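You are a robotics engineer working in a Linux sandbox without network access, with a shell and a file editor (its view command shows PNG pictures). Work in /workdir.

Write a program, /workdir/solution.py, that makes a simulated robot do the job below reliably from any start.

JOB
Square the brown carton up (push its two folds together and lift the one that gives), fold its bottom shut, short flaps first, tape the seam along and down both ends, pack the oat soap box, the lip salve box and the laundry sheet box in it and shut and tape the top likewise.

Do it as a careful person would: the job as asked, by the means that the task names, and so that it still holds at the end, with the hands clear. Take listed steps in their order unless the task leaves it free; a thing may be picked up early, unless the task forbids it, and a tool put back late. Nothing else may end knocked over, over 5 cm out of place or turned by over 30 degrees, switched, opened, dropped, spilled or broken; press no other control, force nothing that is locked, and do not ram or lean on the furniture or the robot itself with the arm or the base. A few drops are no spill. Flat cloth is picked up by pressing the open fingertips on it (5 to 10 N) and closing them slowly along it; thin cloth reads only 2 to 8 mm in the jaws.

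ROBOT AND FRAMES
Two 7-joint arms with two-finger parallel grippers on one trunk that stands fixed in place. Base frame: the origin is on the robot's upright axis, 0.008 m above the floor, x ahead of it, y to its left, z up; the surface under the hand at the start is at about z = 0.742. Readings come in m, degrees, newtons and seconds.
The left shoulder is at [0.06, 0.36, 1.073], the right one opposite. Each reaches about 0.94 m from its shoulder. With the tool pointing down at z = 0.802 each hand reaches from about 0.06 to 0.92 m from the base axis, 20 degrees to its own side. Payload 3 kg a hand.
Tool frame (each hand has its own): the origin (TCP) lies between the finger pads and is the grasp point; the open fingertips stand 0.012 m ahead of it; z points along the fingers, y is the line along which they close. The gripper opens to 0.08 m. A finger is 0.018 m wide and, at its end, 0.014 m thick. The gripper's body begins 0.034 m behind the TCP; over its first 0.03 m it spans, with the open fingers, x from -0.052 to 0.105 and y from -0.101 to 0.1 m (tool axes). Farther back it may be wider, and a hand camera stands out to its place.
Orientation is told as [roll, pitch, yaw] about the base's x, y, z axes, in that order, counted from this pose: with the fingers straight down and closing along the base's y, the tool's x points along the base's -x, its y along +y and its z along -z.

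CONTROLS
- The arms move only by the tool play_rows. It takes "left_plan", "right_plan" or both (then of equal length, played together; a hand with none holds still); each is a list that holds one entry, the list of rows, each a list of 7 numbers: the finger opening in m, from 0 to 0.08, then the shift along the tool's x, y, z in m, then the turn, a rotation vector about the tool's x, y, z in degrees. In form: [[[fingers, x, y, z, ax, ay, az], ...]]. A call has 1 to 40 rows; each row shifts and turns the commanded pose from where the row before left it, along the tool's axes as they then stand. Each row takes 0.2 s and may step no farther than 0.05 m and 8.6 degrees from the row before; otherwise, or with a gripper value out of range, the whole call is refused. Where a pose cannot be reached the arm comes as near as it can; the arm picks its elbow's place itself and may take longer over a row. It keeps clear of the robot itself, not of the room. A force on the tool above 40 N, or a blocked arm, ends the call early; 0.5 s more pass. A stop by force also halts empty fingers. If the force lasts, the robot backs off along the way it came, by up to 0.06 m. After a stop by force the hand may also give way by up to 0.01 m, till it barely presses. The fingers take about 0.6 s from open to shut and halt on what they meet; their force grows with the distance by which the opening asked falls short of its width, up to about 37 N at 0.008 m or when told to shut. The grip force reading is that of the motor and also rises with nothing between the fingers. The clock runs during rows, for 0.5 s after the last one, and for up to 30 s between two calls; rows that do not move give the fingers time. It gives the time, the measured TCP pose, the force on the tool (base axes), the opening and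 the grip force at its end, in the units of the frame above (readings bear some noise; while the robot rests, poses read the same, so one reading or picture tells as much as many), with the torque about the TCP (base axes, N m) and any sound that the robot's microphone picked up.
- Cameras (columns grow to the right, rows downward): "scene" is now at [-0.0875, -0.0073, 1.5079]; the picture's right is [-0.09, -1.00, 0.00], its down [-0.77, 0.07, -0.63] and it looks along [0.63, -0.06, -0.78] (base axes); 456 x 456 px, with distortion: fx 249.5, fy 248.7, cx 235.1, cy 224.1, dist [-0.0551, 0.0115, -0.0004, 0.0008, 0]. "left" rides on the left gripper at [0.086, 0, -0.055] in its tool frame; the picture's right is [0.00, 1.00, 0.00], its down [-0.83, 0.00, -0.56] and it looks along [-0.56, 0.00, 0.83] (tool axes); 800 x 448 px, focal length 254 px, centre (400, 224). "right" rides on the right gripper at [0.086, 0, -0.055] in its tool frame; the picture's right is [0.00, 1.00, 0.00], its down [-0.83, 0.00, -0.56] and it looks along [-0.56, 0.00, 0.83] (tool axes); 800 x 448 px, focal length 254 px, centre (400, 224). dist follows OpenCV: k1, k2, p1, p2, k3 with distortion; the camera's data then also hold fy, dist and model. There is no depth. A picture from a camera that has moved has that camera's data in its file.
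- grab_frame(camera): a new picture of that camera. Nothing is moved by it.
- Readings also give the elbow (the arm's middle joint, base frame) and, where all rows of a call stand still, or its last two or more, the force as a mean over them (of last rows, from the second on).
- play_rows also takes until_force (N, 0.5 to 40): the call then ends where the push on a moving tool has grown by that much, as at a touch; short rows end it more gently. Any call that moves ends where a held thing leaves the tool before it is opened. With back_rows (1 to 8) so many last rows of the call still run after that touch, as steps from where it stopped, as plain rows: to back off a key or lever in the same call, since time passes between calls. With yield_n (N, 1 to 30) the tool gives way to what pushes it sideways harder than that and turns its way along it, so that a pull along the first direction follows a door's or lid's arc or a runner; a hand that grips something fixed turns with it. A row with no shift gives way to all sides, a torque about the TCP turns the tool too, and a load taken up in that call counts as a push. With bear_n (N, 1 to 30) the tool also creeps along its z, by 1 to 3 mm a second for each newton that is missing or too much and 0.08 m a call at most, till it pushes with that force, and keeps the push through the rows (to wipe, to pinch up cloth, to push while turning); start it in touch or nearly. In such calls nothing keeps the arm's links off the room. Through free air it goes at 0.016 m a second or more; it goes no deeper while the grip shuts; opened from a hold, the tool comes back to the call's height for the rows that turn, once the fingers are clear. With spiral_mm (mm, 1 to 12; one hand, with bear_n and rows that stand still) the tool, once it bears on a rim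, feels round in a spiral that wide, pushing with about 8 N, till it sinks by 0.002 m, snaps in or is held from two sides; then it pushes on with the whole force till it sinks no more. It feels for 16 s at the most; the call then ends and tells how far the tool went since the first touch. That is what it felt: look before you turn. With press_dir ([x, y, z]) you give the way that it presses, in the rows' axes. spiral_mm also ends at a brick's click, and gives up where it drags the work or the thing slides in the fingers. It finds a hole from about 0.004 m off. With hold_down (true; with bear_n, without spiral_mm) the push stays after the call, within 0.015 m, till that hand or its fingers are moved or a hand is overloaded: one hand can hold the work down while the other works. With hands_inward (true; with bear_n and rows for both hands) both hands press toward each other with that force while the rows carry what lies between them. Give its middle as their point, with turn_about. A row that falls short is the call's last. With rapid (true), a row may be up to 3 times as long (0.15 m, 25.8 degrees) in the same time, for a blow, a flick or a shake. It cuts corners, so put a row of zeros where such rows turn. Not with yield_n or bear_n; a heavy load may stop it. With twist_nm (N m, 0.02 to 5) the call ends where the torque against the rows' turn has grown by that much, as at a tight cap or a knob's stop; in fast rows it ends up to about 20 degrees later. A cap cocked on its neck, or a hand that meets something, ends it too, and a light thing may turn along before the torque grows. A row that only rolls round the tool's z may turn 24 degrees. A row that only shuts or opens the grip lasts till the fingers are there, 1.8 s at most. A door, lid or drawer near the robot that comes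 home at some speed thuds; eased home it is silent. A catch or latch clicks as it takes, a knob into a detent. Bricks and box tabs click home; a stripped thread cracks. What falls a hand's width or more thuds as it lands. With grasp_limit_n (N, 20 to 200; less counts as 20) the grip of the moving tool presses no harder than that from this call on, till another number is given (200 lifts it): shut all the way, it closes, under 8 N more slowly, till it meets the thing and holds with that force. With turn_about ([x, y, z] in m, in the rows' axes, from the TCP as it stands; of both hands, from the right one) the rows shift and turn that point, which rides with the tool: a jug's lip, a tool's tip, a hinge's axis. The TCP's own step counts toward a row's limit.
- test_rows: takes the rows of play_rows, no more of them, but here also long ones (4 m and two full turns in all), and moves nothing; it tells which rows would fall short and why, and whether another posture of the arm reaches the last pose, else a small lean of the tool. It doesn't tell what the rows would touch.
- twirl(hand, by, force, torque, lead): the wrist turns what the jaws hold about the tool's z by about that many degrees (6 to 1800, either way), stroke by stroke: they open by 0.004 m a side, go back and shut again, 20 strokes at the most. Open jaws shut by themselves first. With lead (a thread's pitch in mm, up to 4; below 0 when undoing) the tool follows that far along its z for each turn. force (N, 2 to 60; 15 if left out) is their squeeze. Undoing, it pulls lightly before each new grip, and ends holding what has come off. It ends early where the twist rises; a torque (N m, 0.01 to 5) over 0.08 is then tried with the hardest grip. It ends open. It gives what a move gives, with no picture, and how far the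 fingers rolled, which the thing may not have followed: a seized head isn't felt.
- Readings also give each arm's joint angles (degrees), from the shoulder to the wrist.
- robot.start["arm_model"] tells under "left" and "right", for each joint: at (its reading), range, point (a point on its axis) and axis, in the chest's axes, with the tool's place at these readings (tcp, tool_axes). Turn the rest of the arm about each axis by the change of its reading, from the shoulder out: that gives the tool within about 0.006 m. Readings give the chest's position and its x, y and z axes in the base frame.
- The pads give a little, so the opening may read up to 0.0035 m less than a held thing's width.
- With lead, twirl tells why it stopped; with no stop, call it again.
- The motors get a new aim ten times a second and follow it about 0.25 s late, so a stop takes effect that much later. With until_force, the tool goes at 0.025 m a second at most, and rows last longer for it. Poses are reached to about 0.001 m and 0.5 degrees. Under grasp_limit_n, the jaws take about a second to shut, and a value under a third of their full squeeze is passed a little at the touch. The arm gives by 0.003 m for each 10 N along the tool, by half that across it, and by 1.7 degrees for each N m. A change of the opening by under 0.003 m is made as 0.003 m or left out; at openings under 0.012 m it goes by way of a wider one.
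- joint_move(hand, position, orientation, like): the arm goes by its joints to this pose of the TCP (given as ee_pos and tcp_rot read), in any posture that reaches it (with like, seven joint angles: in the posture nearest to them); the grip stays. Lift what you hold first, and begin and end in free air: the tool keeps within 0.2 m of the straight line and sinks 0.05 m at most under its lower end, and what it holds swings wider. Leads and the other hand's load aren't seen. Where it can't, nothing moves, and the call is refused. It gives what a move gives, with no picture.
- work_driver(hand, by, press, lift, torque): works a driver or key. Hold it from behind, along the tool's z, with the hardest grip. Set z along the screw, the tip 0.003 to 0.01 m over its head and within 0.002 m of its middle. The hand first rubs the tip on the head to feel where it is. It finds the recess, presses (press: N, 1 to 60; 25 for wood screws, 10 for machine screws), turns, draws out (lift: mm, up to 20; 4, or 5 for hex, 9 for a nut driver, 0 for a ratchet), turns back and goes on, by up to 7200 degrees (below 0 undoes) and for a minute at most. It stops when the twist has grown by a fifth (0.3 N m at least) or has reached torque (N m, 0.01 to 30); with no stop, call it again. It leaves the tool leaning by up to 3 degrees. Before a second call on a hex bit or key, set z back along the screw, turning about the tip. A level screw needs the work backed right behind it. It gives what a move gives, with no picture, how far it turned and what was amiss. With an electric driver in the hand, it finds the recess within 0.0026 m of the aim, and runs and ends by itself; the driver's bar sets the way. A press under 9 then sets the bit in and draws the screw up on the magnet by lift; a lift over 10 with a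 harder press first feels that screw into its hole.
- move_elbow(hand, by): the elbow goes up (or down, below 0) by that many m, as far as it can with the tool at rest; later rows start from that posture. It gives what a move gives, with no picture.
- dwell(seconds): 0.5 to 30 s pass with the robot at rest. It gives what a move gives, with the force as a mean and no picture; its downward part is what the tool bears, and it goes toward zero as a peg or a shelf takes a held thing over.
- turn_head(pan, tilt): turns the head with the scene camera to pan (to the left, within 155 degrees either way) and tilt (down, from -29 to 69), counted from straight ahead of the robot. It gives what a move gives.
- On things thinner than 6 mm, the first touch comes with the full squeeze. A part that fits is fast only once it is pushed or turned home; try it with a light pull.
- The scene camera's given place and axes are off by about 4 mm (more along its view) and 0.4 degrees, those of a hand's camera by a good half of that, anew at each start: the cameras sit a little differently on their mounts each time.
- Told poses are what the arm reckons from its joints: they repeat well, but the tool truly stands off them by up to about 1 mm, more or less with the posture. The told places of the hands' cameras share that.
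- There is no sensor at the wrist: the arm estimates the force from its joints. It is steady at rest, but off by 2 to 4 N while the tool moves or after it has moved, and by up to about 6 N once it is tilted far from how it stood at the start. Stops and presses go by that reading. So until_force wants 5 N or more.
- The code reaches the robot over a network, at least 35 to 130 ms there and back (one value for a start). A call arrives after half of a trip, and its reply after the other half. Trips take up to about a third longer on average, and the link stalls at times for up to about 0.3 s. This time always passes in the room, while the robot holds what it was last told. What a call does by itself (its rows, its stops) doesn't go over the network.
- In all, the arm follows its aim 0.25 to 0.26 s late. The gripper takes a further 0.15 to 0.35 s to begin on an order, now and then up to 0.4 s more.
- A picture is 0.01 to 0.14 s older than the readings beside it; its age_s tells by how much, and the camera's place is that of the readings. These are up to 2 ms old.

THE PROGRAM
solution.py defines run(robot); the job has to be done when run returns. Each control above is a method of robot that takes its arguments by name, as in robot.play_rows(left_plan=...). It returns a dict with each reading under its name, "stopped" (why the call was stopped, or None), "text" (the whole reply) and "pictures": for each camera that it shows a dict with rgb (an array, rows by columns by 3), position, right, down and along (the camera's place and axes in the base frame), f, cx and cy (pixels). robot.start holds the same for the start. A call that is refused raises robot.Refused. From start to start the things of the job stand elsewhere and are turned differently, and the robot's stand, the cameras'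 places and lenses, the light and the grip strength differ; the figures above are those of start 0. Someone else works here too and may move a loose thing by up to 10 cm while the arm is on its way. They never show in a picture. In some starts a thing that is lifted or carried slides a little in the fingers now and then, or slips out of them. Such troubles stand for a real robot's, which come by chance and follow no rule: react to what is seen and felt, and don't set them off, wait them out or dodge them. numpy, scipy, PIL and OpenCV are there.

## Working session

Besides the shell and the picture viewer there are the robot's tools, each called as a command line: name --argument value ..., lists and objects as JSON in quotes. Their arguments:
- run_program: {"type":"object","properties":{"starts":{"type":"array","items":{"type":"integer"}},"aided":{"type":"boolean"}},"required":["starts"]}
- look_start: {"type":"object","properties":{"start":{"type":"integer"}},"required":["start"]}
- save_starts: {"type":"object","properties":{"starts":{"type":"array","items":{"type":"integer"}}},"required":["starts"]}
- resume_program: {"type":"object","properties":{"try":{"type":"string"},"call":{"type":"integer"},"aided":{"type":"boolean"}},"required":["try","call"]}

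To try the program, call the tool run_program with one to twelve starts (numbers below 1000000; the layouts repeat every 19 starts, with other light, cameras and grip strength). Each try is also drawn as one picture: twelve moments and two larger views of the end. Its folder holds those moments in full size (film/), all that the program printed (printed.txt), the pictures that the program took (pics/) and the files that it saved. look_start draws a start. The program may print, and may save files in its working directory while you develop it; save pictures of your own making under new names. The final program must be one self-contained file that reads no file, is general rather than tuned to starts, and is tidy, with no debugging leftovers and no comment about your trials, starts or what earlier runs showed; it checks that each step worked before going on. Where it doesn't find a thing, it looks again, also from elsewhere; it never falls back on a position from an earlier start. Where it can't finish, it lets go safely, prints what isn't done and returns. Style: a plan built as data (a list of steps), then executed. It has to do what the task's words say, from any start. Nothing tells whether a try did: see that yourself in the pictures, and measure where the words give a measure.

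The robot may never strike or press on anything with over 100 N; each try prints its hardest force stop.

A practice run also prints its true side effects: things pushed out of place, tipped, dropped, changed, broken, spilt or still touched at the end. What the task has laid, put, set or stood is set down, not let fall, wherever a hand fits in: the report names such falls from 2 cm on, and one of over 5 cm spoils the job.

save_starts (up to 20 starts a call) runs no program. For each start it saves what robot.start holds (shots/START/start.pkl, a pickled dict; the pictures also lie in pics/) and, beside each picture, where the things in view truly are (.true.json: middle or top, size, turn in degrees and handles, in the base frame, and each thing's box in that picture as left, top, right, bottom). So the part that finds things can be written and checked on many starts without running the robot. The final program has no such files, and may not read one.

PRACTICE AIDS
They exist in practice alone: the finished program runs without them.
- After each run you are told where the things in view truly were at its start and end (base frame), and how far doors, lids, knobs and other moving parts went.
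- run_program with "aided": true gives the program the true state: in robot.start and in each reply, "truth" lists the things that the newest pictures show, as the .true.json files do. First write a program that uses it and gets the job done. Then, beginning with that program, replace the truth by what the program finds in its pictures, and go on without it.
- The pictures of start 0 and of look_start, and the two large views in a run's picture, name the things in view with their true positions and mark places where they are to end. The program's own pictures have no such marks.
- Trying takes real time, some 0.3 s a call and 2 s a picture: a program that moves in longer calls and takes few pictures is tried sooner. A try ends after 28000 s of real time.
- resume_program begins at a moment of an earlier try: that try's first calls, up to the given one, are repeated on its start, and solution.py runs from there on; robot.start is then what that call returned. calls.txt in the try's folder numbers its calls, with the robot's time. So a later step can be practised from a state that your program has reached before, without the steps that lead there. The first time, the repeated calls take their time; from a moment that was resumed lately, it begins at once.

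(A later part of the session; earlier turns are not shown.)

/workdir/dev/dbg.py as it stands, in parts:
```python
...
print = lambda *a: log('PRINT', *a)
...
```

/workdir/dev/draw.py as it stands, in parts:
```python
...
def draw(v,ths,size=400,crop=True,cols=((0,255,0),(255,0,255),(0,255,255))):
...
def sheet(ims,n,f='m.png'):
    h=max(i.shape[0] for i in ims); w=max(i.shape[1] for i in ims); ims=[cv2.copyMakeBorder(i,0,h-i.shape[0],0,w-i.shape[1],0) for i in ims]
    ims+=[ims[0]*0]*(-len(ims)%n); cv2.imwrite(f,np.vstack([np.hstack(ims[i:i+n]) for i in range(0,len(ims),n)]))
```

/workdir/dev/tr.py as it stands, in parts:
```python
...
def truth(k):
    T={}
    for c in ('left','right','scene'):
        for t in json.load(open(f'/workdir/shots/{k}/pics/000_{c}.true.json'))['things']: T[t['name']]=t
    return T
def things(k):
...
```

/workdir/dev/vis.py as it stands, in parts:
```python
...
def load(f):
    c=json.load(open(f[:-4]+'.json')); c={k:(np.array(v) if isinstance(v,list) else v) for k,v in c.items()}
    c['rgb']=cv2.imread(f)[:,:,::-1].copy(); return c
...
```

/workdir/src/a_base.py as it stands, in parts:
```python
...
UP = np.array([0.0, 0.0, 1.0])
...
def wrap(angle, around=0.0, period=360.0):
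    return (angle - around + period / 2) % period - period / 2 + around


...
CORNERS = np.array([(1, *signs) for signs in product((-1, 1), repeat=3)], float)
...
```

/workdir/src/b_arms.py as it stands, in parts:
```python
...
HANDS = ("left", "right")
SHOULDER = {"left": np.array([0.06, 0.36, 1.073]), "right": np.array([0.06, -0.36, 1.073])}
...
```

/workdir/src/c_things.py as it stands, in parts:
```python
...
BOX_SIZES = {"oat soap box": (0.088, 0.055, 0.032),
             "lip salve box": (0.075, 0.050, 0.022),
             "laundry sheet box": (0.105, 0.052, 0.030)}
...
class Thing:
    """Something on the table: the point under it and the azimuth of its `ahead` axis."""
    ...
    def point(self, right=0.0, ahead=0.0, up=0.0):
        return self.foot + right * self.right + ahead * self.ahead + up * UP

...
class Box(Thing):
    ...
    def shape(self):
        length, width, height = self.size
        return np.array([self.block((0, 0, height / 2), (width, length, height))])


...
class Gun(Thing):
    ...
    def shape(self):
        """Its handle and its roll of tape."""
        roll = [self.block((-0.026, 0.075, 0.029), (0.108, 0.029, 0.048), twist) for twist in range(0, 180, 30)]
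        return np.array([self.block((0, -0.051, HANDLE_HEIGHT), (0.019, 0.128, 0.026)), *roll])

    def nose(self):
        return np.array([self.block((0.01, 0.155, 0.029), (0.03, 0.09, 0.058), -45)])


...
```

```bash
cd /workdir && cat src/f_steps.py; cat mk.py dev/run_truth.py dev/dbg.py
```

```text
# ---------------------------------------------------------------- the steps

class Job:
    """What is known of the work, and the steps that do it."""

    def __init__(self, robot):
        self.arms = Arms(robot)
        self.eyes = Eyes(robot)
        self.table = self.carton = self.gun = self.fold_spot = self.tape_spot = None
        self.pile = CARD

    # -- shared moves

    def travel(self, goals, **options):
        tall = self.carton.stance == "inverted"
        self.arms.travel(goals, self.table + (0.33 if tall else 0.27), **options)

    def look_at_carton(self, **expected):
        """Lifts both hands clear and finds the carton in their cameras."""
        self.carton = replace(self.carton, **expected)
        middle = self.carton.middle_point()
        self.travel({hand: view_pose(middle, side, 0.2, self.table + 0.47 + 0.4 * (middle[2] - self.table))
                     for hand, side in (("left", 120), ("right", 250))})
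        for hand in HANDS:
            self.arms.straighten(hand)
        self.carton = self.eyes.find_carton(self.carton)
        return self.carton

    # -- steps

    def square_up(self):
        arms, carton = self.arms, self.look_at_carton()
        beside = fold_poses(carton, 2, -0.012)
        self.travel({hand: beside[hand].moved(0.012 * UP) for hand in HANDS})
        arms.move(beside, step=0.003)
        arms.move(fold_poses(carton, 2, 0.011), step=0.003)
        arms.move(together([fold_poses(carton, corner, np.interp(corner, [6, 20, 35], [0.011, 0.005, 0.003]))
                            for corner in sweep(4, 85, 2)]), step=0.006, jolts=3)
        left = arms.aim["left"]
        arms.move({"left": [left.moved(-0.01 * carton.right), left.moved(0.06 * UP - 0.02 * carton.right),
                            left.moved(0.22 * UP - 0.15 * carton.right)]}, step=0.02)
        arms.move({"right": [fold_poses(carton, corner, np.interp(corner, [100, 125], [0.002, 0]))["right"]
                             for corner in sweep(88, 133, 3)]})
        arms.wait(10)
        arms.move({"right": [fold_poses(carton, corner, np.interp(corner, [80, 100], [-0.004, 0]))["right"]
                             for corner in sweep(130, 72, 3)]})
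        arms.shift({"right": 0.02 * carton.right + 0.02 * UP})
        self.look_at_carton(corner=85)

    def stand_up(self):
        arms, carton = self.arms, self.carton
        path = stand_up_path(carton, self.fold_spot, 0)
        before = path[0].moved(-0.06 * path[0].axes[:, 2]).opened(0.04)
        self.travel({"left": before, "right": self.rest_pose("right")})
        arms.move({"left": path[0].opened(0.04)}, step=0.015)
        arms.grip("left", 0.0)
        arms.move({"left": path[1:]}, step=0.015)
        arms.grip("left", 0.04)
        self.look_at_carton(stance="inverted", foot=self.fold_spot.foot, heading=self.fold_spot.heading)

    def rest_pose(self, hand):
        return Pose(np.array([0.5, 0.3 if hand == "left" else -0.55, self.table + 0.35]), FINGERS_DOWN, 0.08)

    def fold_short_flaps(self):
        """Bends them well past shut, so that they stay level by themselves: else the long ones jam on them."""
        arms, bends = self.arms, np.array([147.0, 147.0])
        for _ in range(4):
            carton = self.carton
            first = np.maximum(0, np.array(carton.flaps[:2]) - 15)
            self.travel(short_flap_poses(carton, first, 0.03))
            arms.move(together([short_flap_poses(carton, angles) for angles in np.linspace(first, bends, 21)]), step=0.008)
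            arms.wait(15)
            arms.move(together([short_flap_poses(carton, angles) for angles in np.linspace(bends, 70, 9)]), step=0.01)
            rest = np.array(self.look_at_carton(flaps=(88, 88, *carton.flaps[2:]), corner=90).flaps[:2])
            if rest.min() > 85:
                return
            bends = np.clip(bends + (90 - rest) * 0.8, 130, 160)
        raise Trouble("the short flaps do not stay down")

    def fold_long_flaps(self):
        arms, carton = self.arms, self.carton
        first = min(carton.flaps[2:]) - 25
        self.travel(long_flap_poses(carton, first, 0.1))
        arms.move(together([long_flap_poses(carton, angle, np.interp(angle, [-50, 0, 45, 90], [0.06, 0.055, 0.055, 0.045]))
                            for angle in sweep(first, 95, 6)]), step=0.008)
        arms.wait(5)
        arms.move(together([long_flap_poses(carton, angle, 0.045) for angle in sweep(95, 40, 10)]), step=0.01)
        self.look_at_carton(flaps=(*carton.flaps[:2], 55, 55))

    def slide_to(self, spot):
        """Slides the carton between the hands, straight and turning in turns: both at once would let it drift."""
        arms, carton = self.arms, self.carton
        turned = replace(carton, heading=spot.heading)
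        ways = np.array([carton.ahead, turned.ahead])
        before, after = np.linalg.solve(ways @ ways.T + 0.01 * np.eye(2), ways @ (spot.foot - carton.foot))
        pivot = carton.point(ahead=before)
        last = replace(turned, foot=pivot + after * turned.ahead)
        way = [replace(carton, foot=pivot, heading=heading) for heading in sweep(carton.heading, spot.heading, 4)]
        self.travel(slide_poses(carton, -0.025))
        arms.move(together([slide_poses(place, 0.001) for place in (carton, *way, last)]), step=0.006)
        arms.move(slide_poses(last, -0.025), step=0.006)
        self.look_at_carton(foot=last.foot, heading=last.heading)

    def turn_for_taping(self):
        self.slide_to(self.tape_spot)

    def turn_back(self):
        self.slide_to(self.fold_spot)

    def turn_over(self):
        arms, carton = self.arms, self.carton
        last = 0.078
        first = carton.lid - last
        self.travel(roll_poses(carton, first, -0.025, 0))
        arms.move(roll_poses(carton, first, 0.007, 0), step=0.004)
        arms.move(together([roll_poses(carton, 0.18, 0.007, roll) for roll in sweep(0, 180, 6)]), step=0.01)
        arms.move(roll_poses(carton, last + 0.012, 0.007, 180), step=0.01)
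        arms.move(roll_poses(carton, last, 0.007, 180), step=0.004)
        arms.move(roll_poses(carton, last, -0.03, 180), step=0.004)
        self.look_at_carton(stance="upright", flaps=(0, 0, 0, 0))

    def take_gun(self):
        arms = self.arms
        self.gun = self.eyes.find_gun(self.gun)
        grip = gun_grip_pose(self.gun)
        self.travel({"right": grip.moved(0.06 * UP).opened(0.06)})
        arms.move({"right": grip.opened(0.06)}, step=0.01)
        arms.grip("right", 0.0)
        arms.shift({"right": 0.1 * UP}, step=0.02)

    def tape(self):
        arms, carton = self.arms, self.carton
        end = HALF_LENGTH + CARD

        def corner(side, angle, pitch, wall_press):
            return roller_pose(carton, side * (end + (ROLLER_RADIUS - wall_press) * cos(angle)),
                               (ROLLER_RADIUS - 0.005) * sin(angle), pitch)

        self.travel({"left": straddle_pose(carton, -0.07)})
        arms.move({"left": straddle_pose(carton, 0.010)}, step=0.006)
        first = corner(1, 0, 80, 0.009).moved(-0.058 * UP)
        arms.travel({"right": first.moved(0.03 * carton.right)}, self.table + 0.36)
        arms.move({"right": first}, step=0.004)
        arms.move({"right": corner(1, 0, 80, 0.009)}, step=0.005)
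        arms.move({"right": [corner(1, angle, 80, 0.009) for angle in sweep(0, 90, 15)]}, step=0.005)
        arms.move({"right": roller_pose(carton, 0.04, ROLLER_RADIUS - 0.005, 80)}, step=0.005)
        arms.move({"left": straddle_pose(carton, -0.04)}, step=0.01)
        arms.shift({"left": 0.16 * carton.ahead})
        arms.travel({"left": steady_pose(carton, -0.04, 28).moved(0.1 * carton.ahead)}, 0)
        arms.move({"left": [steady_pose(carton, -0.02, 28), steady_pose(carton, 0.008, 28)]}, step=0.01)
        for along in (-0.03, -end):
            arms.move({"right": roller_pose(carton, along, ROLLER_RADIUS - 0.005, np.interp(along, [-end, 0.04], [45, 80]))}, step=0.008)
        arms.move({"left": steady_pose(carton, 0.010, PAD_LEAN)}, angle=4)
        arms.move({"right": [roller_pose(carton, -end - out, up, pitch) for out, up, pitch in ((0.010, 0.008, 40), (0.018, 0.002, 35), (0.019, -0.014, 30))]}, step=0.005)
        for out in (0.012, 0.009, 0.006):
            arms.move({"right": roller_pose(carton, -end - out, -0.016, 30)}, step=0.003)
        for down in (0.03, 0.045, 0.058):
            arms.move({"right": roller_pose(carton, -end - 0.006, -down, 30)}, step=0.005)
        for out, pitch in ((0.008, 35), (0.010, 45), (0.012, 52), (0.015, 60), (0.018, 70), (0.045, 60), (0.08, 60)):
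            arms.move({"right": roller_pose(carton, -end - out, -0.058, pitch)}, step=0.01)
        arms.shift({"right": -0.2 * carton.ahead + 0.05 * UP}, step=0.02)
        arms.shift({"left": 0.05 * UP}, step=0.01)

    def put_gun_back(self):
        arms = self.arms
        grip = gun_grip_pose(self.gun)
        arms.travel({"right": grip.moved(0.03 * UP)}, self.table + 0.36)
        arms.move({"right": grip}, step=0.004)
        arms.grip("right", 0.06)
        self.look_at_carton(flaps=(90, 90, 90, 90))

    def spread_long_flaps(self):
        arms, carton = self.arms, self.carton
        self.travel(long_flap_poses(carton, 14, 0.058, -1))
        arms.move(together([long_flap_poses(carton, angle, 0.056, -1) for angle in sweep(14, -105, 6)]), step=0.008)
        arms.wait(5)
        arms.move(together([long_flap_poses(carton, angle, 0.056, -1) for angle in sweep(-105, -35, 10)]), step=0.01)
        self.look_at_carton(flaps=(0, 0, -60, -60))

    def pack(self, name):
        arms, carton, hand = self.arms, self.carton, "left"
        self.travel({h: self.rest_pose(h) for h in HANDS})
        box = self.eyes.find_box(name)
        side = -1 if box.ahead[0] > 0 else 1
        wide = box.size[1] + 0.014
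        self.travel({hand: box_pose(box, side, wide).moved(0.04 * UP)})
        arms.move({hand: box_pose(box, side, wide)}, step=0.008)
        arms.grip(hand, 0.0, grasp_limit_n=20)
        goal = box_pose(Box(carton.point(up=self.pile), carton.heading, box.size), 1)
        self.travel({hand: goal.moved((0.2 - self.pile) * UP)})
        for up in (0.06, 0.03, 0.015, 0.001):
            arms.move({hand: goal.moved(up * UP)}, step=0.008)
        arms.grip(hand, wide)
        arms.move({hand: goal.moved((0.2 - self.pile) * UP).opened(wide)}, step=0.015)
        self.pile += box.size[2]
        self.look_at_carton()


# ---------------------------------------------------------------- the plan

def shut(side):
    return [(f"fold the {side} short flaps", Job.fold_short_flaps),
            (f"fold the {side} long flaps", Job.fold_long_flaps),
            (f"turn the {side} seam toward the taping arm", Job.turn_for_taping),
            ("take the tape gun", Job.take_gun),
            (f"tape the {side} seam along and down both ends", Job.tape),
            ("put the tape gun back", Job.put_gun_back)]


PLAN = [("square the carton up", Job.square_up),
        ("stand the carton bottom up", Job.stand_up),
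        *shut("bottom"),
        ("turn the carton back", Job.turn_back),
        ("turn the carton over", Job.turn_over),
        ("spread the long top flaps", Job.spread_long_flaps),
        *[(f"pack the {name}", Job.pack, name) for name in BOX_SIZES],
        *shut("top")]


import sys,pickle,base64,glob
# mk.py mode [first last [run]]
mode=sys.argv[1]; first=int(sys.argv[2]) if len(sys.argv)>2 else 0; last=int(sys.argv[3]) if len(sys.argv)>3 else 99
R=lambda f:open('/workdir/'+f).read()
st='';call=0
if first:
    d=glob.glob('/workdir/runs/%s*'%sys.argv[4])[0]; b=open(d+'/state%02d.pkl'%first,'rb').read(); st=base64.b64encode(b).decode(); call=pickle.loads(b)['call']; print('resume',d.split('/')[-1],call)
head='\nFIRST,LAST,CALL0,STATE=%d,%d,%d,%r\n'%(first,last,call,st)
if mode=='truth': s=R('src/a_base.py')+R('src/b_arms.py')+R('src/c_things.py')+R('dev/truth_eyes.py')+R('src/f_steps.py')+head+R('dev/dbg.py')+R('dev/run_truth.py')
else:
    s=''.join(open(f).read() for f in sorted(glob.glob('/workdir/src/*.py')))
    if mode=='dev': s+=head+R('dev/dbg.py')+R('dev/run_dev.py')
open('/workdir/solution.py','w').write(s); compile(s,'solution.py','exec')
def run(robot):
    if STATE: T.update(STATE['T'])
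    robot = Spy(robot); job = JOB[0] = Job(robot)
    if STATE:
        job.__dict__.update(dec(STATE['job']))
        for h in HANDS:
            if robot.start[h + '_finger_force'] > 15: job.arms.aim[h] = job.arms.aim[h].opened(0.0)
    else:
        job.table = zt() + 0.0003; job.carton = true_carton(None)
        job.fold_spot = Thing(np.array([0.575, -0.14, job.table]), 55.0); job.tape_spot = Thing(np.array([0.585, -0.17, job.table]), 112.0)
    if 'tweak' in globals(): tweak(job)
    try:
        for i, (name, step, *args) in enumerate(PLAN):
            if i < FIRST: continue
            pickle.dump(dict(call=CALL[0], T=T, arm_model=robot.start['arm_model'], job=enc({k: v for k, v in job.__dict__.items() if k not in ('arms', 'eyes')})), open('state%02d.pkl' % i, 'wb'))
            if i > LAST: break
            log('STEP', i, name, 'call', CALL[0]); step(job, *args)
    except Exception:
        log(traceback.format_exc()[-700:])
        for c in ('scene', 'left', 'right'): robot.grab_frame(camera=c)

# ======================================================= development harness
import pickle, base64, traceback, time as _time
np.set_printoptions(precision=4, suppress=True, linewidth=200)
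T = {}; CALL = [CALL0]; JOB = [None]; LASTPIC = {}
def log(*a): open('log.txt', 'a').write(' '.join(str(x) for x in a) + '\n')
print = lambda *a: log('PRINT', *a)
def fm(v, k=1): return ','.join('%.0f' % (x * k) for x in v)
def show(c):
    s = '(%s) %.1f' % (fm(c.foot, 1000), c.heading)
    return s + (' %s c%.1f f%s' % (c.stance[:3], c.corner, fm(c.flaps)) if isinstance(c, Carton) else '')
def zt(): return T['toiletries tray']['foot_top_z'][0]
def true_gun():
    g = T['red tape gun']; p = np.array(g['handles'][0]) + 0.056 * level(g['yaw']); p[2] = zt(); return Gun(p, g['yaw'])
def true_box(n):
    g = T[n]; p = np.array(g['centre']); p[2] = g['foot_top_z'][0]; return Box(p, g['yaw'], BOX_SIZES[n])
def true_carton(guess):
    N = lambda n: T.get('brown carton ' + n); f = np.array(T['brown carton']['centre']); b = np.array(N('back wall')['centre']); l = np.array(N('left wall')['centre'])
    th = N('left wall')['now']; u = unit((np.array(N('back wall')['pivot']) - np.array(N('left wall')['pivot'])) * [1, 1, 0])
    if T['brown carton']['tilt'] < 45:
        f[2] = zt(); return Carton(f, azimuth(u) + 90, 'lying', th)
    M = (f + b) / 2; st = 'inverted' if M[2] - zt() > 0.09 else 'upright'; mz = M[2]; M[2] = zt()
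    c = Carton(M, wrap(azimuth(u) + 90, guess.heading, 180), st); w = unit(b - f); w = w * np.sign(w @ c.ahead)
    fl = list(guess.flaps)
    for n, t in T.items():
        if n.endswith('flap') and t['pivot'][2] > mz and t['_call'] > CALL[0] - 3:
            d = np.array(t['pivot']) - M; fl[int(np.argmax([-d @ c.right, d @ c.right, -d @ c.ahead, d @ c.ahead]))] = t['now']
    return replace(c, corner=90 - abs(th - 90) * np.sign(w @ c.right), flaps=tuple(fl))
def dump_view(guess, true, **kw):
    pickle.dump(dict(guess=guess.__dict__, true=true.__dict__, pics=dict(LASTPIC), T=T, reading={k: v for k, v in JOB[0].arms.reading.items() if k not in ('pictures', 'truth')}, **kw), open('view%03d.pkl' % CALL[0], 'wb'))
def note(o):
    tr = o.get('truth')
    if tr:
        for t in (tr.get('things', []) if isinstance(tr, dict) else tr): T[t['name']] = dict(t, _call=CALL[0])
class Spy:
    def __init__(s, robot):
        s.r = robot; s.start = dict(robot.start); s.Refused = robot.Refused; note(s.start)
        if STATE: s.start.setdefault('arm_model', STATE['arm_model'])
    def __getattr__(s, name):
        def call(**kw):
            CALL[0] += 1
            o = getattr(s.r, name)(**kw)
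            if name == 'grab_frame': note(o); LASTPIC[kw['camera']] = CALL[0]
            elif 'left_ee_pos' in o:
                hs = [h for h in HANDS if h + '_plan' in kw or np.abs(o[h + '_wrist_force']).max() > 6]
                extra = [l[:150] for l in o['text'].split('\n') if not l.startswith(('time', 'left_', 'right_', 'chest', 'head', 'stops so', 'left joints', 'right joints'))]
                log(' %d t%.0f' % (CALL[0], o['time']), *['| %s %s F %s w%.1f q %s' % (h[0], fm(o[h + '_ee_pos'], 1000), fm(o[h + '_wrist_force']), o[h + '_width'] * 1000, fm(o[h + '_joint angles'])) for h in hs], *extra)
            return o
        return call
def enc(v):
    if isinstance(v, Thing): return ('@', type(v).__name__, v.__dict__)
    if isinstance(v, dict): return {k: enc(x) for k, x in v.items()}
    if type(v).__name__ == 'Room': return ('#', v.__dict__)
    return v
def dec(v):
    if isinstance(v, tuple) and len(v) and isinstance(v[0], str):
        if v[0] == '@': return globals()[v[1]](**v[2])
        if v[0] == '#': r = Room.__new__(Room); r.__dict__.update(v[1]); return r
    if isinstance(v, dict): return {k: dec(x) for k, x in v.items()}
    return v
STATE = pickle.loads(base64.b64decode(STATE)) if STATE else None
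```

```bash
cd /workdir && for f in dev/off2.py dev/tr.py dev/draw.py dev/e21.py dev/e20.py dev/tweak.py dev/truth_eyes.py ed.py lg.sh pic.sh last.sh; do echo "#### $f"; cat $f; done; nproc; free -g; ls runs | tail -5; ls runs/033*
```

```text
#### dev/off2.py
import pickle,sys,time,glob
sys.path.insert(0,'/workdir/dev')
for f in sorted(glob.glob('/workdir/src/[a-e]*.py')): exec(compile(open(f).read(),f,'exec'))
S0=pickle.load(open('/workdir/shots/0/start.pkl','rb'))
K={h:Kinematics(S0['arm_model'][h],np.array(S0['chest position'])) for h in HANDS}
np.set_printoptions(precision=3,suppress=True,linewidth=200)
#### dev/tr.py
import json
def truth(k):
    T={}
    for c in ('left','right','scene'):
        for t in json.load(open(f'/workdir/shots/{k}/pics/000_{c}.true.json'))['things']: T[t['name']]=t
    return T
def things(k):
    T=truth(k); zt=next(T[n]['foot_top_z'][0] for n in ('toiletries tray','brown carton','red tape gun') if n in T); o={'zt':zt}
    if 'brown carton' in T: g=T['brown carton']; o['carton']=Carton(np.array([*g['centre'][:2],zt]),g['yaw']+90,'lying',2.0)
    else:
        l,b=np.array(T['brown carton left wall']['centre']),np.array(T['brown carton back wall']['centre']); u=unit((b-l)*[1,1,0]); o['carton']=Carton(np.array([*(l+0.0353*u)[:2],zt]),azimuth(u)+90,'lying',2.0)
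    if 'red tape gun' in T: g=T['red tape gun']; p=np.array(g['handles'][0])+0.056*level(g['yaw']); p[2]=zt; o['gun']=Gun(p,g['yaw'])
    for n in BOX_SIZES:
        if n in T: g=T[n]; o[n]=Box(np.array([*g['centre'][:2],g['foot_top_z'][0]]),g['yaw'],BOX_SIZES[n])
    return o
def shot(k): return pickle.load(open(f'/workdir/shots/{k}/start.pkl','rb'))
#### dev/draw.py
def pose_of(r,h): return Pose(np.array(r[h+'_ee_pos']),Rotation.from_euler('xyz',r[h+'_tcp_rot'],degrees=True).as_matrix()@FINGERS_DOWN,r[h+'_width'])
def views_of(r,pics):
    hands=np.vstack([hand_shape(pose_of(r,h)) for h in HANDS]); V={c:View(p,hands) for c,p in pics.items()}
    for c in V: V[c].rgb=pics[c]['rgb']
    return V
def draw(v,ths,size=400,crop=True,cols=((0,255,0),(255,0,255),(0,255,255))):
    im=v.rgb[:,:,::-1].copy(); im[v.clear==0]=im[v.clear==0]*0.7+np.array([60,0,0])
    H,W=im.shape[:2]
    if crop:
        p=np.clip(v.project(CORNERS@ths[0].shape()).reshape(-1,2),0,[W,H]); c=(p.min(0)+p.max(0))/2; r=max((p.max(0)-p.min(0)).max()*0.62,20); s=size/2/r; o=c-r; out=(size,size)
    else: s=size/H; o=np.zeros(2); out=(int(W*s),size)
    im=cv2.warpAffine(im,np.array([[s,0,-o[0]*s],[0,s,-o[1]*s]]),out,flags=cv2.INTER_CUBIC)
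    for t,col in zip(ths,cols):
        for q in v.edges(t.shape())[2]: cv2.circle(im,tuple(((q-o)*s*16).astype(int)),16,col,-1,cv2.LINE_AA,4)
    return im
def sheet(ims,n,f='m.png'):
    h=max(i.shape[0] for i in ims); w=max(i.shape[1] for i in ims); ims=[cv2.copyMakeBorder(i,0,h-i.shape[0],0,w-i.shape[1],0) for i in ims]
    ims+=[ims[0]*0]*(-len(ims)%n); cv2.imwrite(f,np.vstack([np.hstack(ims[i:i+n]) for i in range(0,len(ims),n)]))
#### dev/e21.py
exec(open('dev/off2.py').read()); exec(open('dev/tr.py').read()); exec(open('dev/draw.py').read())
DB={}
for k in range(38):
    S=shot(k); o=things(k); V=views_of(S,S['pictures']); t0=time.time()
    for h in HANDS: v=V[h]; cl=v.clear.copy(); v.clear[:]=1; p=pose_of(S,h); b=refine([v],climb([v],Pads(p),DARK,[.003]*3),[.003]*3); v.clear=cl; v.place=v.place-(b.hand.place-p.place)
    H=[V['left'],V['right']]; mid=np.array([0.65,-0.1,0.75])
    c=find_carton(H,Carton(mid,0.,'lying',2.),0.45,0.02,0); z=c.foot[2] if c else 0.75; mid[2]=z
    A=H+[V['scene']]
    g=find_gun(H,Gun(mid,0.),0.75) or find_gun([V['scene']],Gun(mid,0.),0.75); B={n:find_box(H,Box(mid+.004*UP,0.,s),BOX_COLOURS[n],0.6,[s]) for n,s in BOX_SIZES.items()}
    e=find_table_edge(H,c) if c else None; es=find_table_edge([V['scene']],o['carton'])
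    def er(a,n,per=360): return 'NONE' if a is None else '?' if n not in o else '%.0f/%.0f'%(1000*norm((a.foot-o[n].foot)[:2]),wrap(a.heading-o[n].heading,0,per))
    ed=lambda e:'%.3f/%d'%(e.foot[0]+(e.foot[1]+0.15)*np.tan(np.radians(e.heading)),e.heading) if e else '-'
    print(k,er(c,'carton'),'z%.0f'%(1000*(z-o['zt'])),er(g,'gun'),*[er(B[n],n,180) for n in B],ed(e),ed(es),'%.1fs'%(time.time()-t0),end='\n' if k%2 else '  |  ')
    DB[k]=dict(o,edge=e or es,gun=o.get('gun',g))
pickle.dump(DB,open('dev/db.pkl','wb'))
#### dev/e20.py
exec(open('dev/off2.py').read()); exec(open('dev/tr.py').read()); exec(open('dev/draw.py').read())
from vis import load
rng=np.random.default_rng(1); ims=[]
for run in ('028','029','033'):
    d=glob.glob('runs/%s*'%run)[0]; J={f:np.array(json.load(open(f))['position']) for f in sorted(glob.glob(d+'/pics/*t.json'))}
    for f in sorted(glob.glob(d+'/view*.pkl')):
        o=pickle.load(open(f,'rb')); r=o['reading']; pics={}
        for h in HANDS:
            p=pose_of(r,h); eye=p.place+p.axes@[0.086,0,-0.055]; g=next(g for g in J if g.endswith(h+'.json') and norm(J[g]-eye)<0.003); pics[h]=load(g[:-5]+'.png'); J.pop(g)
        V=views_of(r,pics)
        for h in HANDS: v=V[h]; cl=v.clear.copy(); v.clear[:]=1; p=pose_of(r,h); b=refine([v],climb([v],Pads(p),DARK,[.003]*3),[.003]*3); v.clear=cl; v.place=v.place-(b.hand.place-p.place)
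        V=list(V.values()); t=Carton(**o['true']); g=Carton(**o['guess']); g=g.varied(np.array([*rng.normal(0,.01,2),0,rng.normal(0,4),0,0,0,0,0]))
        doubt=[0,15 if g.stance=='lying' and g.corner>5 else 3]+[(20 if a not in(0,90) and abs(a-90)>0.5 and abs(a)>1 else 0) for a in g.flaps]
        t0=time.time(); c=fit_carton(V,g,doubt)
        print(f[-7:-4],t.stance[:3],((c.foot-t.foot)*1000)[:2].round(1),'%.1f c%.1f/%.1f'%(c.heading-t.heading,c.corner,t.corner),np.round(c.flaps),np.round(t.flaps),'con %.2f sup %.2f %.1fs'%(contrast(V,c.shape(),BROWN),edge_support(V,c).mean(),time.time()-t0))
        ims.append([draw(v,[c]) for v in V])
sheet(sum([ims[i] for i in (1,2,3,5,9,14)],[]),4)
#### dev/tweak.py
def tweak(job):
    for h in HANDS: job.arms.straighten(h)
def inspect(job):
    c = job.carton
    for h, s in (('right', 1), ('left', -1)):
        out = s * c.right; axes = leaning(UP, out, 5)
        job.travel({h: Pose(c.point(s * 0.125, up=c.lid + 0.035), axes, 0.08), HANDS[h == 'left']: job.rest_pose(HANDS[h == 'left'])})
        job.arms.robot.grab_frame(camera=h)
PLAN.append(('inspect', inspect))
#### dev/truth_eyes.py
class Eyes:
    def __init__(s, robot): s.robot = robot
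    def find_carton(s, guess):
        for h in HANDS: s.robot.grab_frame(camera=h)
        c = true_carton(guess); log('   SEEN', show(c), 'guess', show(guess)); dump_view(guess, c); return c
    def find_gun(s, guess):
        s.robot.grab_frame(camera='scene'); return true_gun()
    def find_box(s, name):
        s.robot.grab_frame(camera='left'); return true_box(name)


#### ed.py
def sub(f,a,b,n=1):
    f='/workdir/'+f; s=open(f).read(); assert s.count(a)>=1,('missing',a[:60]); assert n==0 or s.count(a)==n,('count',s.count(a),a[:60]); open(f,'w').write(s.replace(a,b))
def between(f,a,b,new):
    f='/workdir/'+f; s=open(f).read(); i=s.index(a); j=s.index(b,i+1) if b else len(s); open(f,'w').write(s[:i]+new+s[j:])
#### lg.sh
#!/bin/bash
D=$(ls -d runs/${1}* | tail -1); grep -v "^  File\|^    [ a-z^~]\|^Traceback" $D/log.txt | cut -c1-260
#### pic.sh
#!/bin/bash
# pic.sh run lastN cols scale
D=$(ls -d runs/${1}* | tail -1); rm -f m.png; python3 mont.py m.png ${3:-2} ${4:-1} $(ls $D/pics/*.png | tail -${2:-2})
#### last.sh
#!/bin/bash
# last.sh pattern cols scale : montage of last run
D=$(ls -d runs/* | tail -1)
sed 's/ [bt][bflr]=-\?[01]\(\.[0-9]\)\?\b//g' $D/log.txt | grep -v "box'\?, 'centre\|'name': 'toil\|leaflet\|'name': 'red" | sed "s/, 'box': .*//; s/'moves': 'turns', //; s/, 'shut_open.*//; s/{'name': 'brown carton//; s/'handles': \[\[[^]]*\]\], //"; python3 mont.py m.png ${2:-3} ${3:-1} $(ls $D/pics/*${1}*.png | grep -v 000_)
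2
               total        used        free      shared  buff/cache   available
Mem:               3           0           3           0           0           3
Swap:              0           0           0
029_start0
030_start0
031_start0
032_start0
033_start0
calls.txt
film
film.png
log.txt
pics
printed.txt
solution.py
state18.pkl
state19.pkl
state20.pkl
view218.pkl
```

View /workdir/start0/pics/000_scene.png

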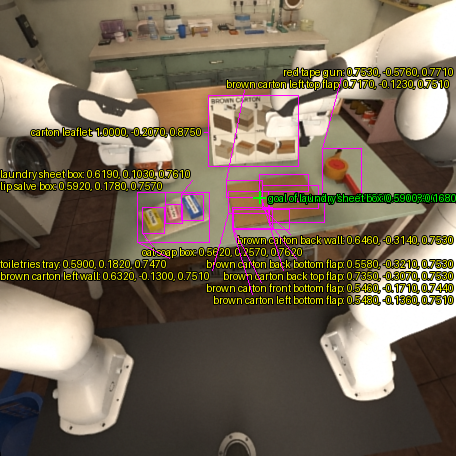

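```bash
cd /workdir && cat > dev/e22.py <<'E'
exec(open('dev/off2.py').read()); exec(open('dev/tr.py').read()); exec(open('dev/draw.py').read())
EDGE={0:(.448,6),1:(.418,6),2:(.356,-5),3:(.512,6),4:(.395,0),5:(.37,2),6:(.40,6),7:(.483,1),8:(.49,-4),9:(.46,-1),10:(.518,5),11:(.541,3),12:(.47,7),13:(.498,-7),14:(.40,4),15:(.522,2),16:(.448,-6),17:(.394,0),18:(.385,4)}
for k in range(19):
    T=truth(k); T.update({n:t for n,t in truth(k+19).items() if n not in T}); o=things(k); o2=things(k+19)
    c=o['carton']; g=o.get('gun',o2.get('gun')); tr=T.get('toiletries tray')
    print(k,'carton',c.foot[:2],'%.0f'%c.heading,'| k+19',o2['carton'].foot[:2],'%.0f'%o2['carton'].heading,'| gun',None if g is None else (g.foot[:2],round(g.heading)),'| tray',tr and (tr['centre'][:2],round(tr['yaw'])),[ (n,t['centre'][:2]) for n,t in T.items() if 'carton ' not in n and n not in BOX_SIZES and n not in('toiletries tray','red tape gun','brown carton')], T.get('carton leaflet',{}).get('centre'))
print(T['carton leaflet']); print(T['toiletries tray'])
E
OMP_NUM_THREADS=1 python3 dev/e22.py
```

```text
0 carton [ 0.635 -0.165] 4 | k+19 [ 0.635 -0.165] 4 | gun (array([ 0.716, -0.595]), 2) | tray ([0.59, 0.182], -160) [] [1.0, -0.207, 0.875]
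1 carton [ 0.622 -0.04 ] -17 | k+19 [ 0.622 -0.04 ] -17 | gun None | tray ([0.543, 0.244], 67) [('orange t-shirt', [0.885, 0.392])] [0.948, -0.066, 0.892]
2 carton [ 0.561 -0.277] 5 | k+19 [ 0.562 -0.277] 5 | gun (array([ 0.559, -0.662]), 9) | tray ([0.573, 0.096], -152) [('orange t-shirt', [0.909, 0.151])] None
3 carton [ 0.717 -0.083] 12 | k+19 [ 0.717 -0.083] 12 | gun (array([ 0.713, -0.54 ]), -3) | tray ([0.687, 0.25], 21) [] None
4 carton [ 0.629 -0.164] -6 | k+19 [ 0.629 -0.164] -6 | gun (array([ 0.657, -0.612]), -6) | tray ([0.597, 0.232], -90) [('orange t-shirt', [0.916, 0.287])] [0.929, -0.11, 0.892]
5 carton [ 0.559 -0.047] -8 | k+19 [ 0.559 -0.047] -8 | gun (array([ 0.548, -0.453]), -13) | tray ([0.554, 0.266], 43) [] [0.923, -0.048, 0.89]
6 carton [ 0.554 -0.192] 31 | k+19 [ 0.554 -0.192] 31 | gun (array([ 0.717, -0.543]), 35) | tray ([0.542, 0.3], -135) [('orange t-shirt', [0.867, 0.396]), ('washing tub', [0.877, 0.394])] None
7 carton [ 0.648 -0.218] 17 | k+19 [ 0.648 -0.218] 17 | gun (array([ 0.677, -0.61 ]), 3) | tray ([0.666, 0.146], -15) [('orange t-shirt', [0.999, 0.249])] None
8 carton [ 0.724 -0.098] 11 | k+19 [ 0.724 -0.098] 11 | gun (array([ 0.631, -0.568]), -10) | tray ([0.712, 0.201], 70) [] None
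9 carton [ 0.628 -0.282] 27 | k+19 [ 0.628 -0.282] 27 | gun (array([ 0.638, -0.65 ]), 21) | tray ([0.69, 0.1], -14) [('orange t-shirt', [1.004, 0.213])] None
10 carton [ 0.635 -0.09 ] 2 | k+19 [ 0.635 -0.09 ] 2 | gun (array([ 0.727, -0.467]), -9) | tray ([0.643, 0.232], 87) [] None
11 carton [ 0.704 -0.12 ] 7 | k+19 [ 0.704 -0.12 ] 7 | gun (array([ 0.73 , -0.576]), -5) | tray ([0.725, 0.148], -59) [] None
12 carton [0.686 0.025] -11 | k+19 [0.686 0.025] -11 | gun (array([ 0.674, -0.41 ]), 7) | tray ([0.532, 0.348], -172) [] [1.015, -0.001, 0.877]
13 carton [ 0.707 -0.277] -19 | k+19 [ 0.707 -0.277] -19 | gun (array([ 0.598, -0.679]), -14) | tray ([0.727, 0.014], 57) [] None
14 carton [ 0.608 -0.033] -8 | k+19 [ 0.608 -0.033] -8 | gun (array([ 0.586, -0.471]), -12) | tray ([0.578, 0.267], 55) [('orange t-shirt', [0.89, 0.434])] [0.934, 0.039, 0.874]
15 carton [ 0.691 -0.191] -9 | k+19 [ 0.691 -0.191] -9 | gun None | tray ([0.686, 0.105], -79) [] None
16 carton [ 0.672 -0.286] -10 | k+19 [ 0.672 -0.286] -10 | gun None | tray ([0.635, -0.003], 10) [] None
17 carton [ 0.553 -0.179] 29 | k+19 [ 0.553 -0.179] 29 | gun None | tray ([0.643, 0.122], -179) [('orange t-shirt', [0.917, 0.257]), ('washing tub', [0.927, 0.254])] None
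18 carton [ 0.559 -0.207] 31 | k+19 [ 0.559 -0.207] 31 | gun (array([ 0.641, -0.537]), -3) | tray ([0.559, 0.152], -135) [('orange t-shirt', [0.877, 0.28]), ('washing tub', [0.886, 0.277])] NoneTraceback (most recent call last):
  File "/workdir/dev/e22.py", line 7, in <module>
    print(T['carton leaflet']); print(T['toiletries tray'])
          ~^^^^^^^^^^^^^^^^^^
KeyError: 'carton leaflet'
```

```bash
cd /workdir && cat > dev/top.py <<'E'
EDGE={0:(.448,6),1:(.418,6),2:(.356,-5),3:(.512,6),4:(.395,0),5:(.37,2),6:(.40,6),7:(.483,1),8:(.49,-4),9:(.46,-1),10:(.518,5),11:(.541,3),12:(.47,7),13:(.498,-7),14:(.40,4),15:(.522,2),16:(.448,-6),17:(.394,0),18:(.385,4)}
def layout(k):
    T=truth(k); T.update({n:t for n,t in truth(k+19).items() if n not in T}); o=things(k); o2=things(k+19); DB=pickle.load(open('/workdir/dev/db.pkl','rb'))
    for n in o2:
        if n not in o: o[n]=replace(o2[n],foot=o2[n].foot+(o['zt']-o2['zt'])*UP)
    if 'gun' not in o:
        g=min([DB[j]['gun'] for j in (k,k+19) if DB[j]['gun']],key=lambda g:abs(wrap(g.heading))); o['gun']=replace(g,foot=np.array([*g.foot[:2],o['zt']]))
    t=T['toiletries tray']; o['tray']=Box(np.array([*t['centre'][:2],o['zt']]),t['yaw'],(0.17,0.26,0.01))
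    o['edge']=Thing(np.array([EDGE[k][0],-0.15,o['zt']]),EDGE[k][1]); o['T']=T
    return o
def canvas(): return np.full((300,440,3),255,np.uint8)
def px(p): return np.stack([(0.5-p[...,1])*320,(1.12-p[...,0])*320],-1)
def dshape(im,shape,col,fill=False):
    for c in CORNERS@shape:
        h=cv2.convexHull(px(c).astype(np.int32))
        cv2.fillConvexPoly(im,h,col) if fill else cv2.polylines(im,[h],True,col,1,cv2.LINE_AA)
def dlayout(k,o):
    im=canvas(); dshape(im,o['carton'].shape(),(30,90,160)); dshape(im,o['gun'].shape(),(0,0,255)); dshape(im,o['gun'].nose(),(0,0,155)); dshape(im,o['tray'].shape(),(120,120,120))
    for n,c in zip(BOX_SIZES,((0,200,220),(200,100,255),(255,80,0))):
        if n in o: dshape(im,o[n].shape(),c)
    e=o['edge']; cv2.line(im,tuple(px(e.point(-1)).astype(int)),tuple(px(e.point(1)).astype(int)),(0,0,0),1)
    for h in HANDS: cv2.circle(im,tuple(px(SHOULDER[h]).astype(int)),int(0.79*320),(200,200,200),1)
    for n,t in o['T'].items():
        if n in('carton leaflet','washing tub'): dshape(im,Box(np.array(t['centre']),t['yaw'],tuple(t['size'])).shape(),(0,160,0))
    cv2.putText(im,str(k),(5,20),0,0.7,(0,0,0),2); return im
E
cat > dev/e23.py <<'E'
for f in ('off2','tr','draw','top'): exec(open('dev/%s.py'%f).read())
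sheet([dlayout(k,layout(k)) for k in range(19)],4)
print(layout(0)['T']['carton leaflet']); print(layout(6)['T']['washing tub']); print(layout(0)['T']['toiletries tray'])
E
OMP_NUM_THREADS=1 python3 dev/e23.py
```

```text
{'name': 'carton leaflet', 'centre': [1.0, -0.207, 0.875], 'size': [0.42, 0.193, 0.265], 'yaw': -89.0, 'tilt': 0, 'foot_top_z': [0.742, 1.008], 'box': [208, 95, 298, 166]}
{'name': 'washing tub', 'centre': [0.877, 0.394, 0.78], 'size': [0.23, 0.3, 0.07], 'yaw': -84.0, 'tilt': 0, 'foot_top_z': [0.745, 0.815], 'box': [121, 133, 175, 184]}
{'name': 'toiletries tray', 'centre': [0.59, 0.182, 0.747], 'size': [0.17, 0.26, 0.01], 'yaw': -160.0, 'tilt': 0, 'foot_top_z': [0.742, 0.752], 'box': [137, 192, 209, 242]}
```

View /workdir/m.png

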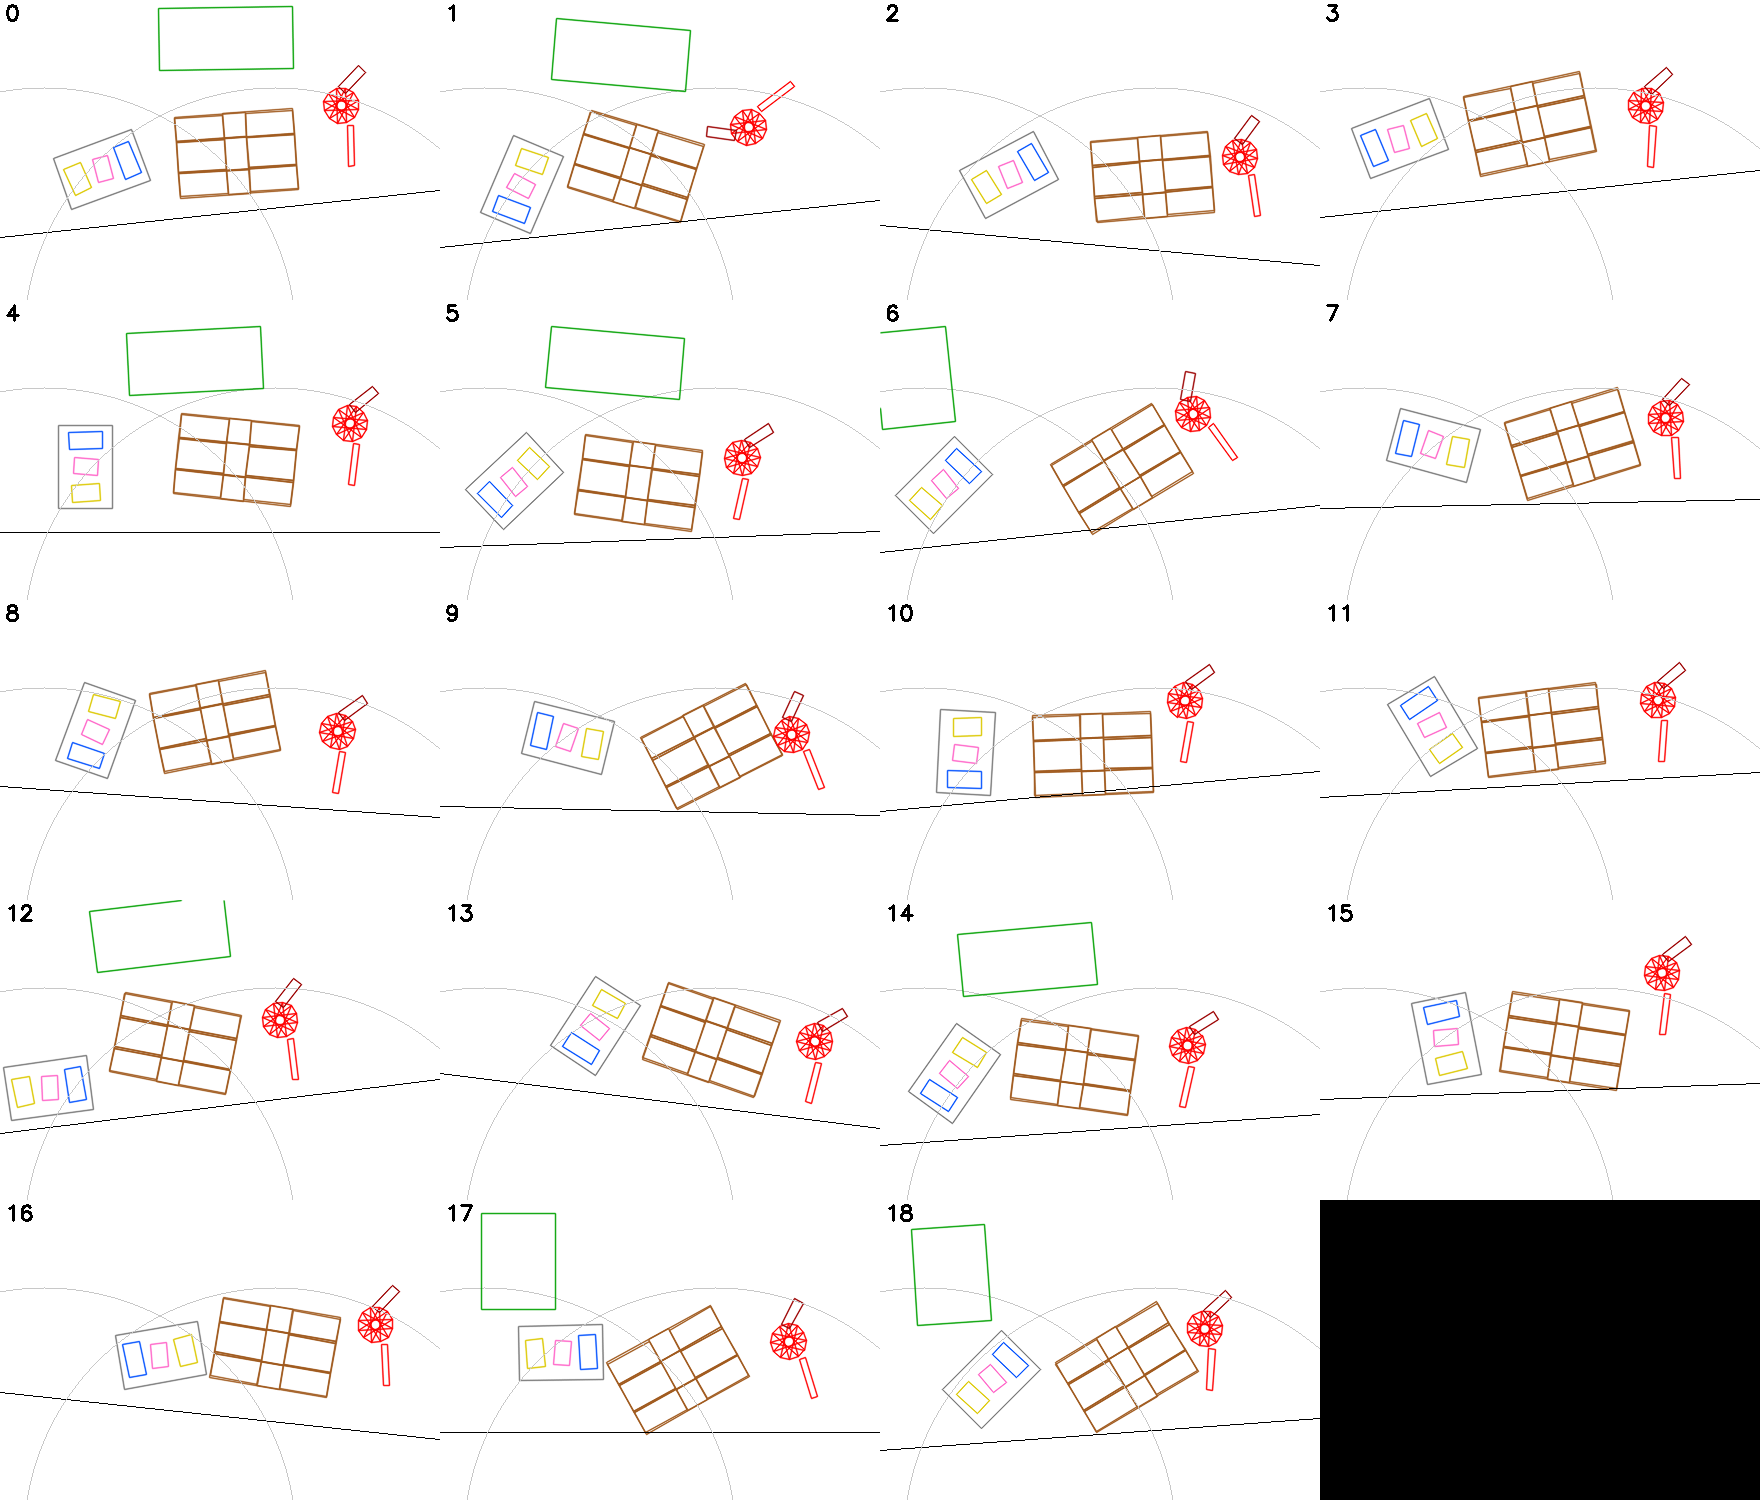

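```bash
cd /workdir && ./lg.sh 033 | sed 's/ q [-0-9,]*//g' | head -50; grep -h "heard" runs/0{28,29}*/log.txt | sed 's/.*heard/heard/' | sort | uniq -c | sort -rn | head; grep -h "stop" runs/*/log.txt | sed 's/.*w[0-9.]* q [-0-9,]*//' | cut -c1-170 | sort | uniq | tail -8
```

```text
STEP 18 tape the top seam along and down both ends call 182
 183 t536 | l 515,-198,932 F 1,2,2 w59.8
 184 t539 | l 516,-199,861 F -0,2,18 w59.2
 185 t546 | l 516,-199,861 F -0,1,18 w59.2 | r 722,-113,974 F -3,0,-3 w22.0
 186 t548 | l 516,-199,861 F -0,2,18 w59.2 | r 696,-124,975 F 3,4,-2 w22.0 heard: rip
 187 t551 | l 516,-199,861 F -0,2,18 w59.2 | r 694,-125,1034 F -2,0,-2 w22.1 heard: snap, rip, rip
 188 t553 | l 516,-199,861 F -0,1,18 w59.3 | r 691,-126,1040 F -2,2,-5 w22.0
 189 t556 | l 516,-199,861 F -2,1,18 w59.3 | r 623,-154,1041 F -1,2,6 w22.0 heard: rip, rip
 190 t558 | l 515,-198,902 F 1,3,0 w59.8 | r 623,-154,1041 F -1,2,6 w22.0
 191 t559 | l 456,-49,902 F 0,-0,2 w59.8 | r 623,-153,1041 F -3,0,6 w22.0
 192 t564 | l 523,-17,903 F 0,1,1 w79.8
 193 t567 | l 561,-111,862 F -2,2,14 w79.8
 194 t571 | l 561,-111,862 F -2,2,14 w79.8 | r 512,-199,1034 F -2,2,1 w22.0 heard: rip, rip
 195 t575 | l 561,-111,862 F -2,2,14 w79.8 | r 384,-251,1007 F -2,2,-1 w21.9 heard: rip, rip
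 196 t576 | l 563,-114,860 F -2,0,18 w79.8
 197 t581 | l 563,-114,860 F -2,1,17 w79.8 | r 335,-271,953 F -4,1,-2 w22.0
 198 t582 | l 563,-114,860 F -2,1,17 w79.8 | r 340,-269,951 F -6,-1,-1 w22.0
 199 t583 | l 563,-114,860 F -2,1,18 w79.8 | r 342,-267,951 F -10,-4,-3 w22.0 heard: rip
 200 t583 | l 564,-114,860 F 1,2,16 w79.8 | r 344,-266,951 F -11,-3,-3 w22.1
 201 t585 | l 564,-114,860 F 1,2,16 w79.8 | r 345,-267,938 F -9,-2,-2 w22.1 heard: rip
 202 t586 | l 564,-114,860 F 1,2,16 w79.8 | r 345,-266,922 F -8,-2,-2 w22.1 heard: rip
 203 t587 | l 564,-114,860 F 2,1,15 w79.8 | r 345,-266,909 F -8,-3,-2 w22.1 heard: snap, rip
 204 t588 | l 564,-114,860 F 1,2,16 w79.8 | r 354,-263,920 F -7,-2,-5 w22.1
 205 t589 | l 564,-114,860 F 1,2,16 w79.8 | r 375,-254,942 F -4,-1,-5 w22.2
 206 t590 | l 564,-114,860 F 1,1,16 w79.8 | r 391,-248,953 F -6,0,-5 w22.2 heard: snap
 207 t592 | l 564,-114,860 F 2,2,15 w79.8 | r 408,-241,964 F -10,-4,-1 w22.2
 208 t593 | l 565,-114,860 F 4,2,15 w79.8 | r 431,-230,976 F -19,-7,15 w22.6
 209 t594 | l 565,-114,860 F 3,3,16 w79.8 | r 382,-252,963 F -2,1,-4 w22.1
 210 t596 | l 565,-114,860 F 3,2,15 w79.8 | r 349,-264,963 F -1,1,-3 w22.1
 211 t599 | l 565,-114,860 F 3,2,16 w79.8 | r 425,-450,1012 F -3,2,-2 w22.1
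 212 t600 | l 562,-113,902 F 0,-0,1 w79.8
STEP 19 put the tape gun back call 212
 213 t607 | r 719,-596,803 F -1,-1,-6 w22.0
 214 t609 | r 718,-595,773 F -1,-2,-4 w22.0
 215 t610 | r 719,-595,773 F -1,1,-2 w60.0
 216 t615 | l 530,-74,1185 F 2,-0,1 w79.8 | r 546,-274,1187 F -1,0,-2 w80.0
   SEEN (586,-169,742) 112.4 upr c91.7 f90,90,90,90 guess (585,-169,742) 112.2 upr c91.7 f90,90,90,90
STEP 20 inspect call 218
 219 t620 | l 500,300,1092 F 1,-0,2 w79.8 | r 703,-120,887 F -0,-1,0 w80.0
 221 t629 | l 472,-216,881 F 1,-0,3 w79.8 | r 499,-550,1093 F -2,-1,-2 w80.0
      4 heard: rip, rip
      1 heard: snap
      1 heard: rip
STOP stopped in row 2 (right hand): the force on the tool passed its limit at 54 N (the readings are from after the
STOP stopped in row 3 (right hand): the force on the tool passed its limit at 40 N (the readings are from after the
STOP stopped in row 3 (right hand): the force on the tool passed its limit at 48 N (the readings are from after the
STOP stopped in row 3 (right hand): the force on the tool passed its limit at 49 N (the readings are from after the
STOP stopped in row 4 (right hand): the force on the tool passed its limit at 52 N (the readings are from after the
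STOP stopped in row 5 (left hand): the force on the tool passed its limit at 48 N (the readings are from after the 
STOP stopped in row 5 (right hand): the force on the tool passed its limit at 49 N (the readings are from after the
TEXT ['stops so far: 2, the hardest at 49 N']
```

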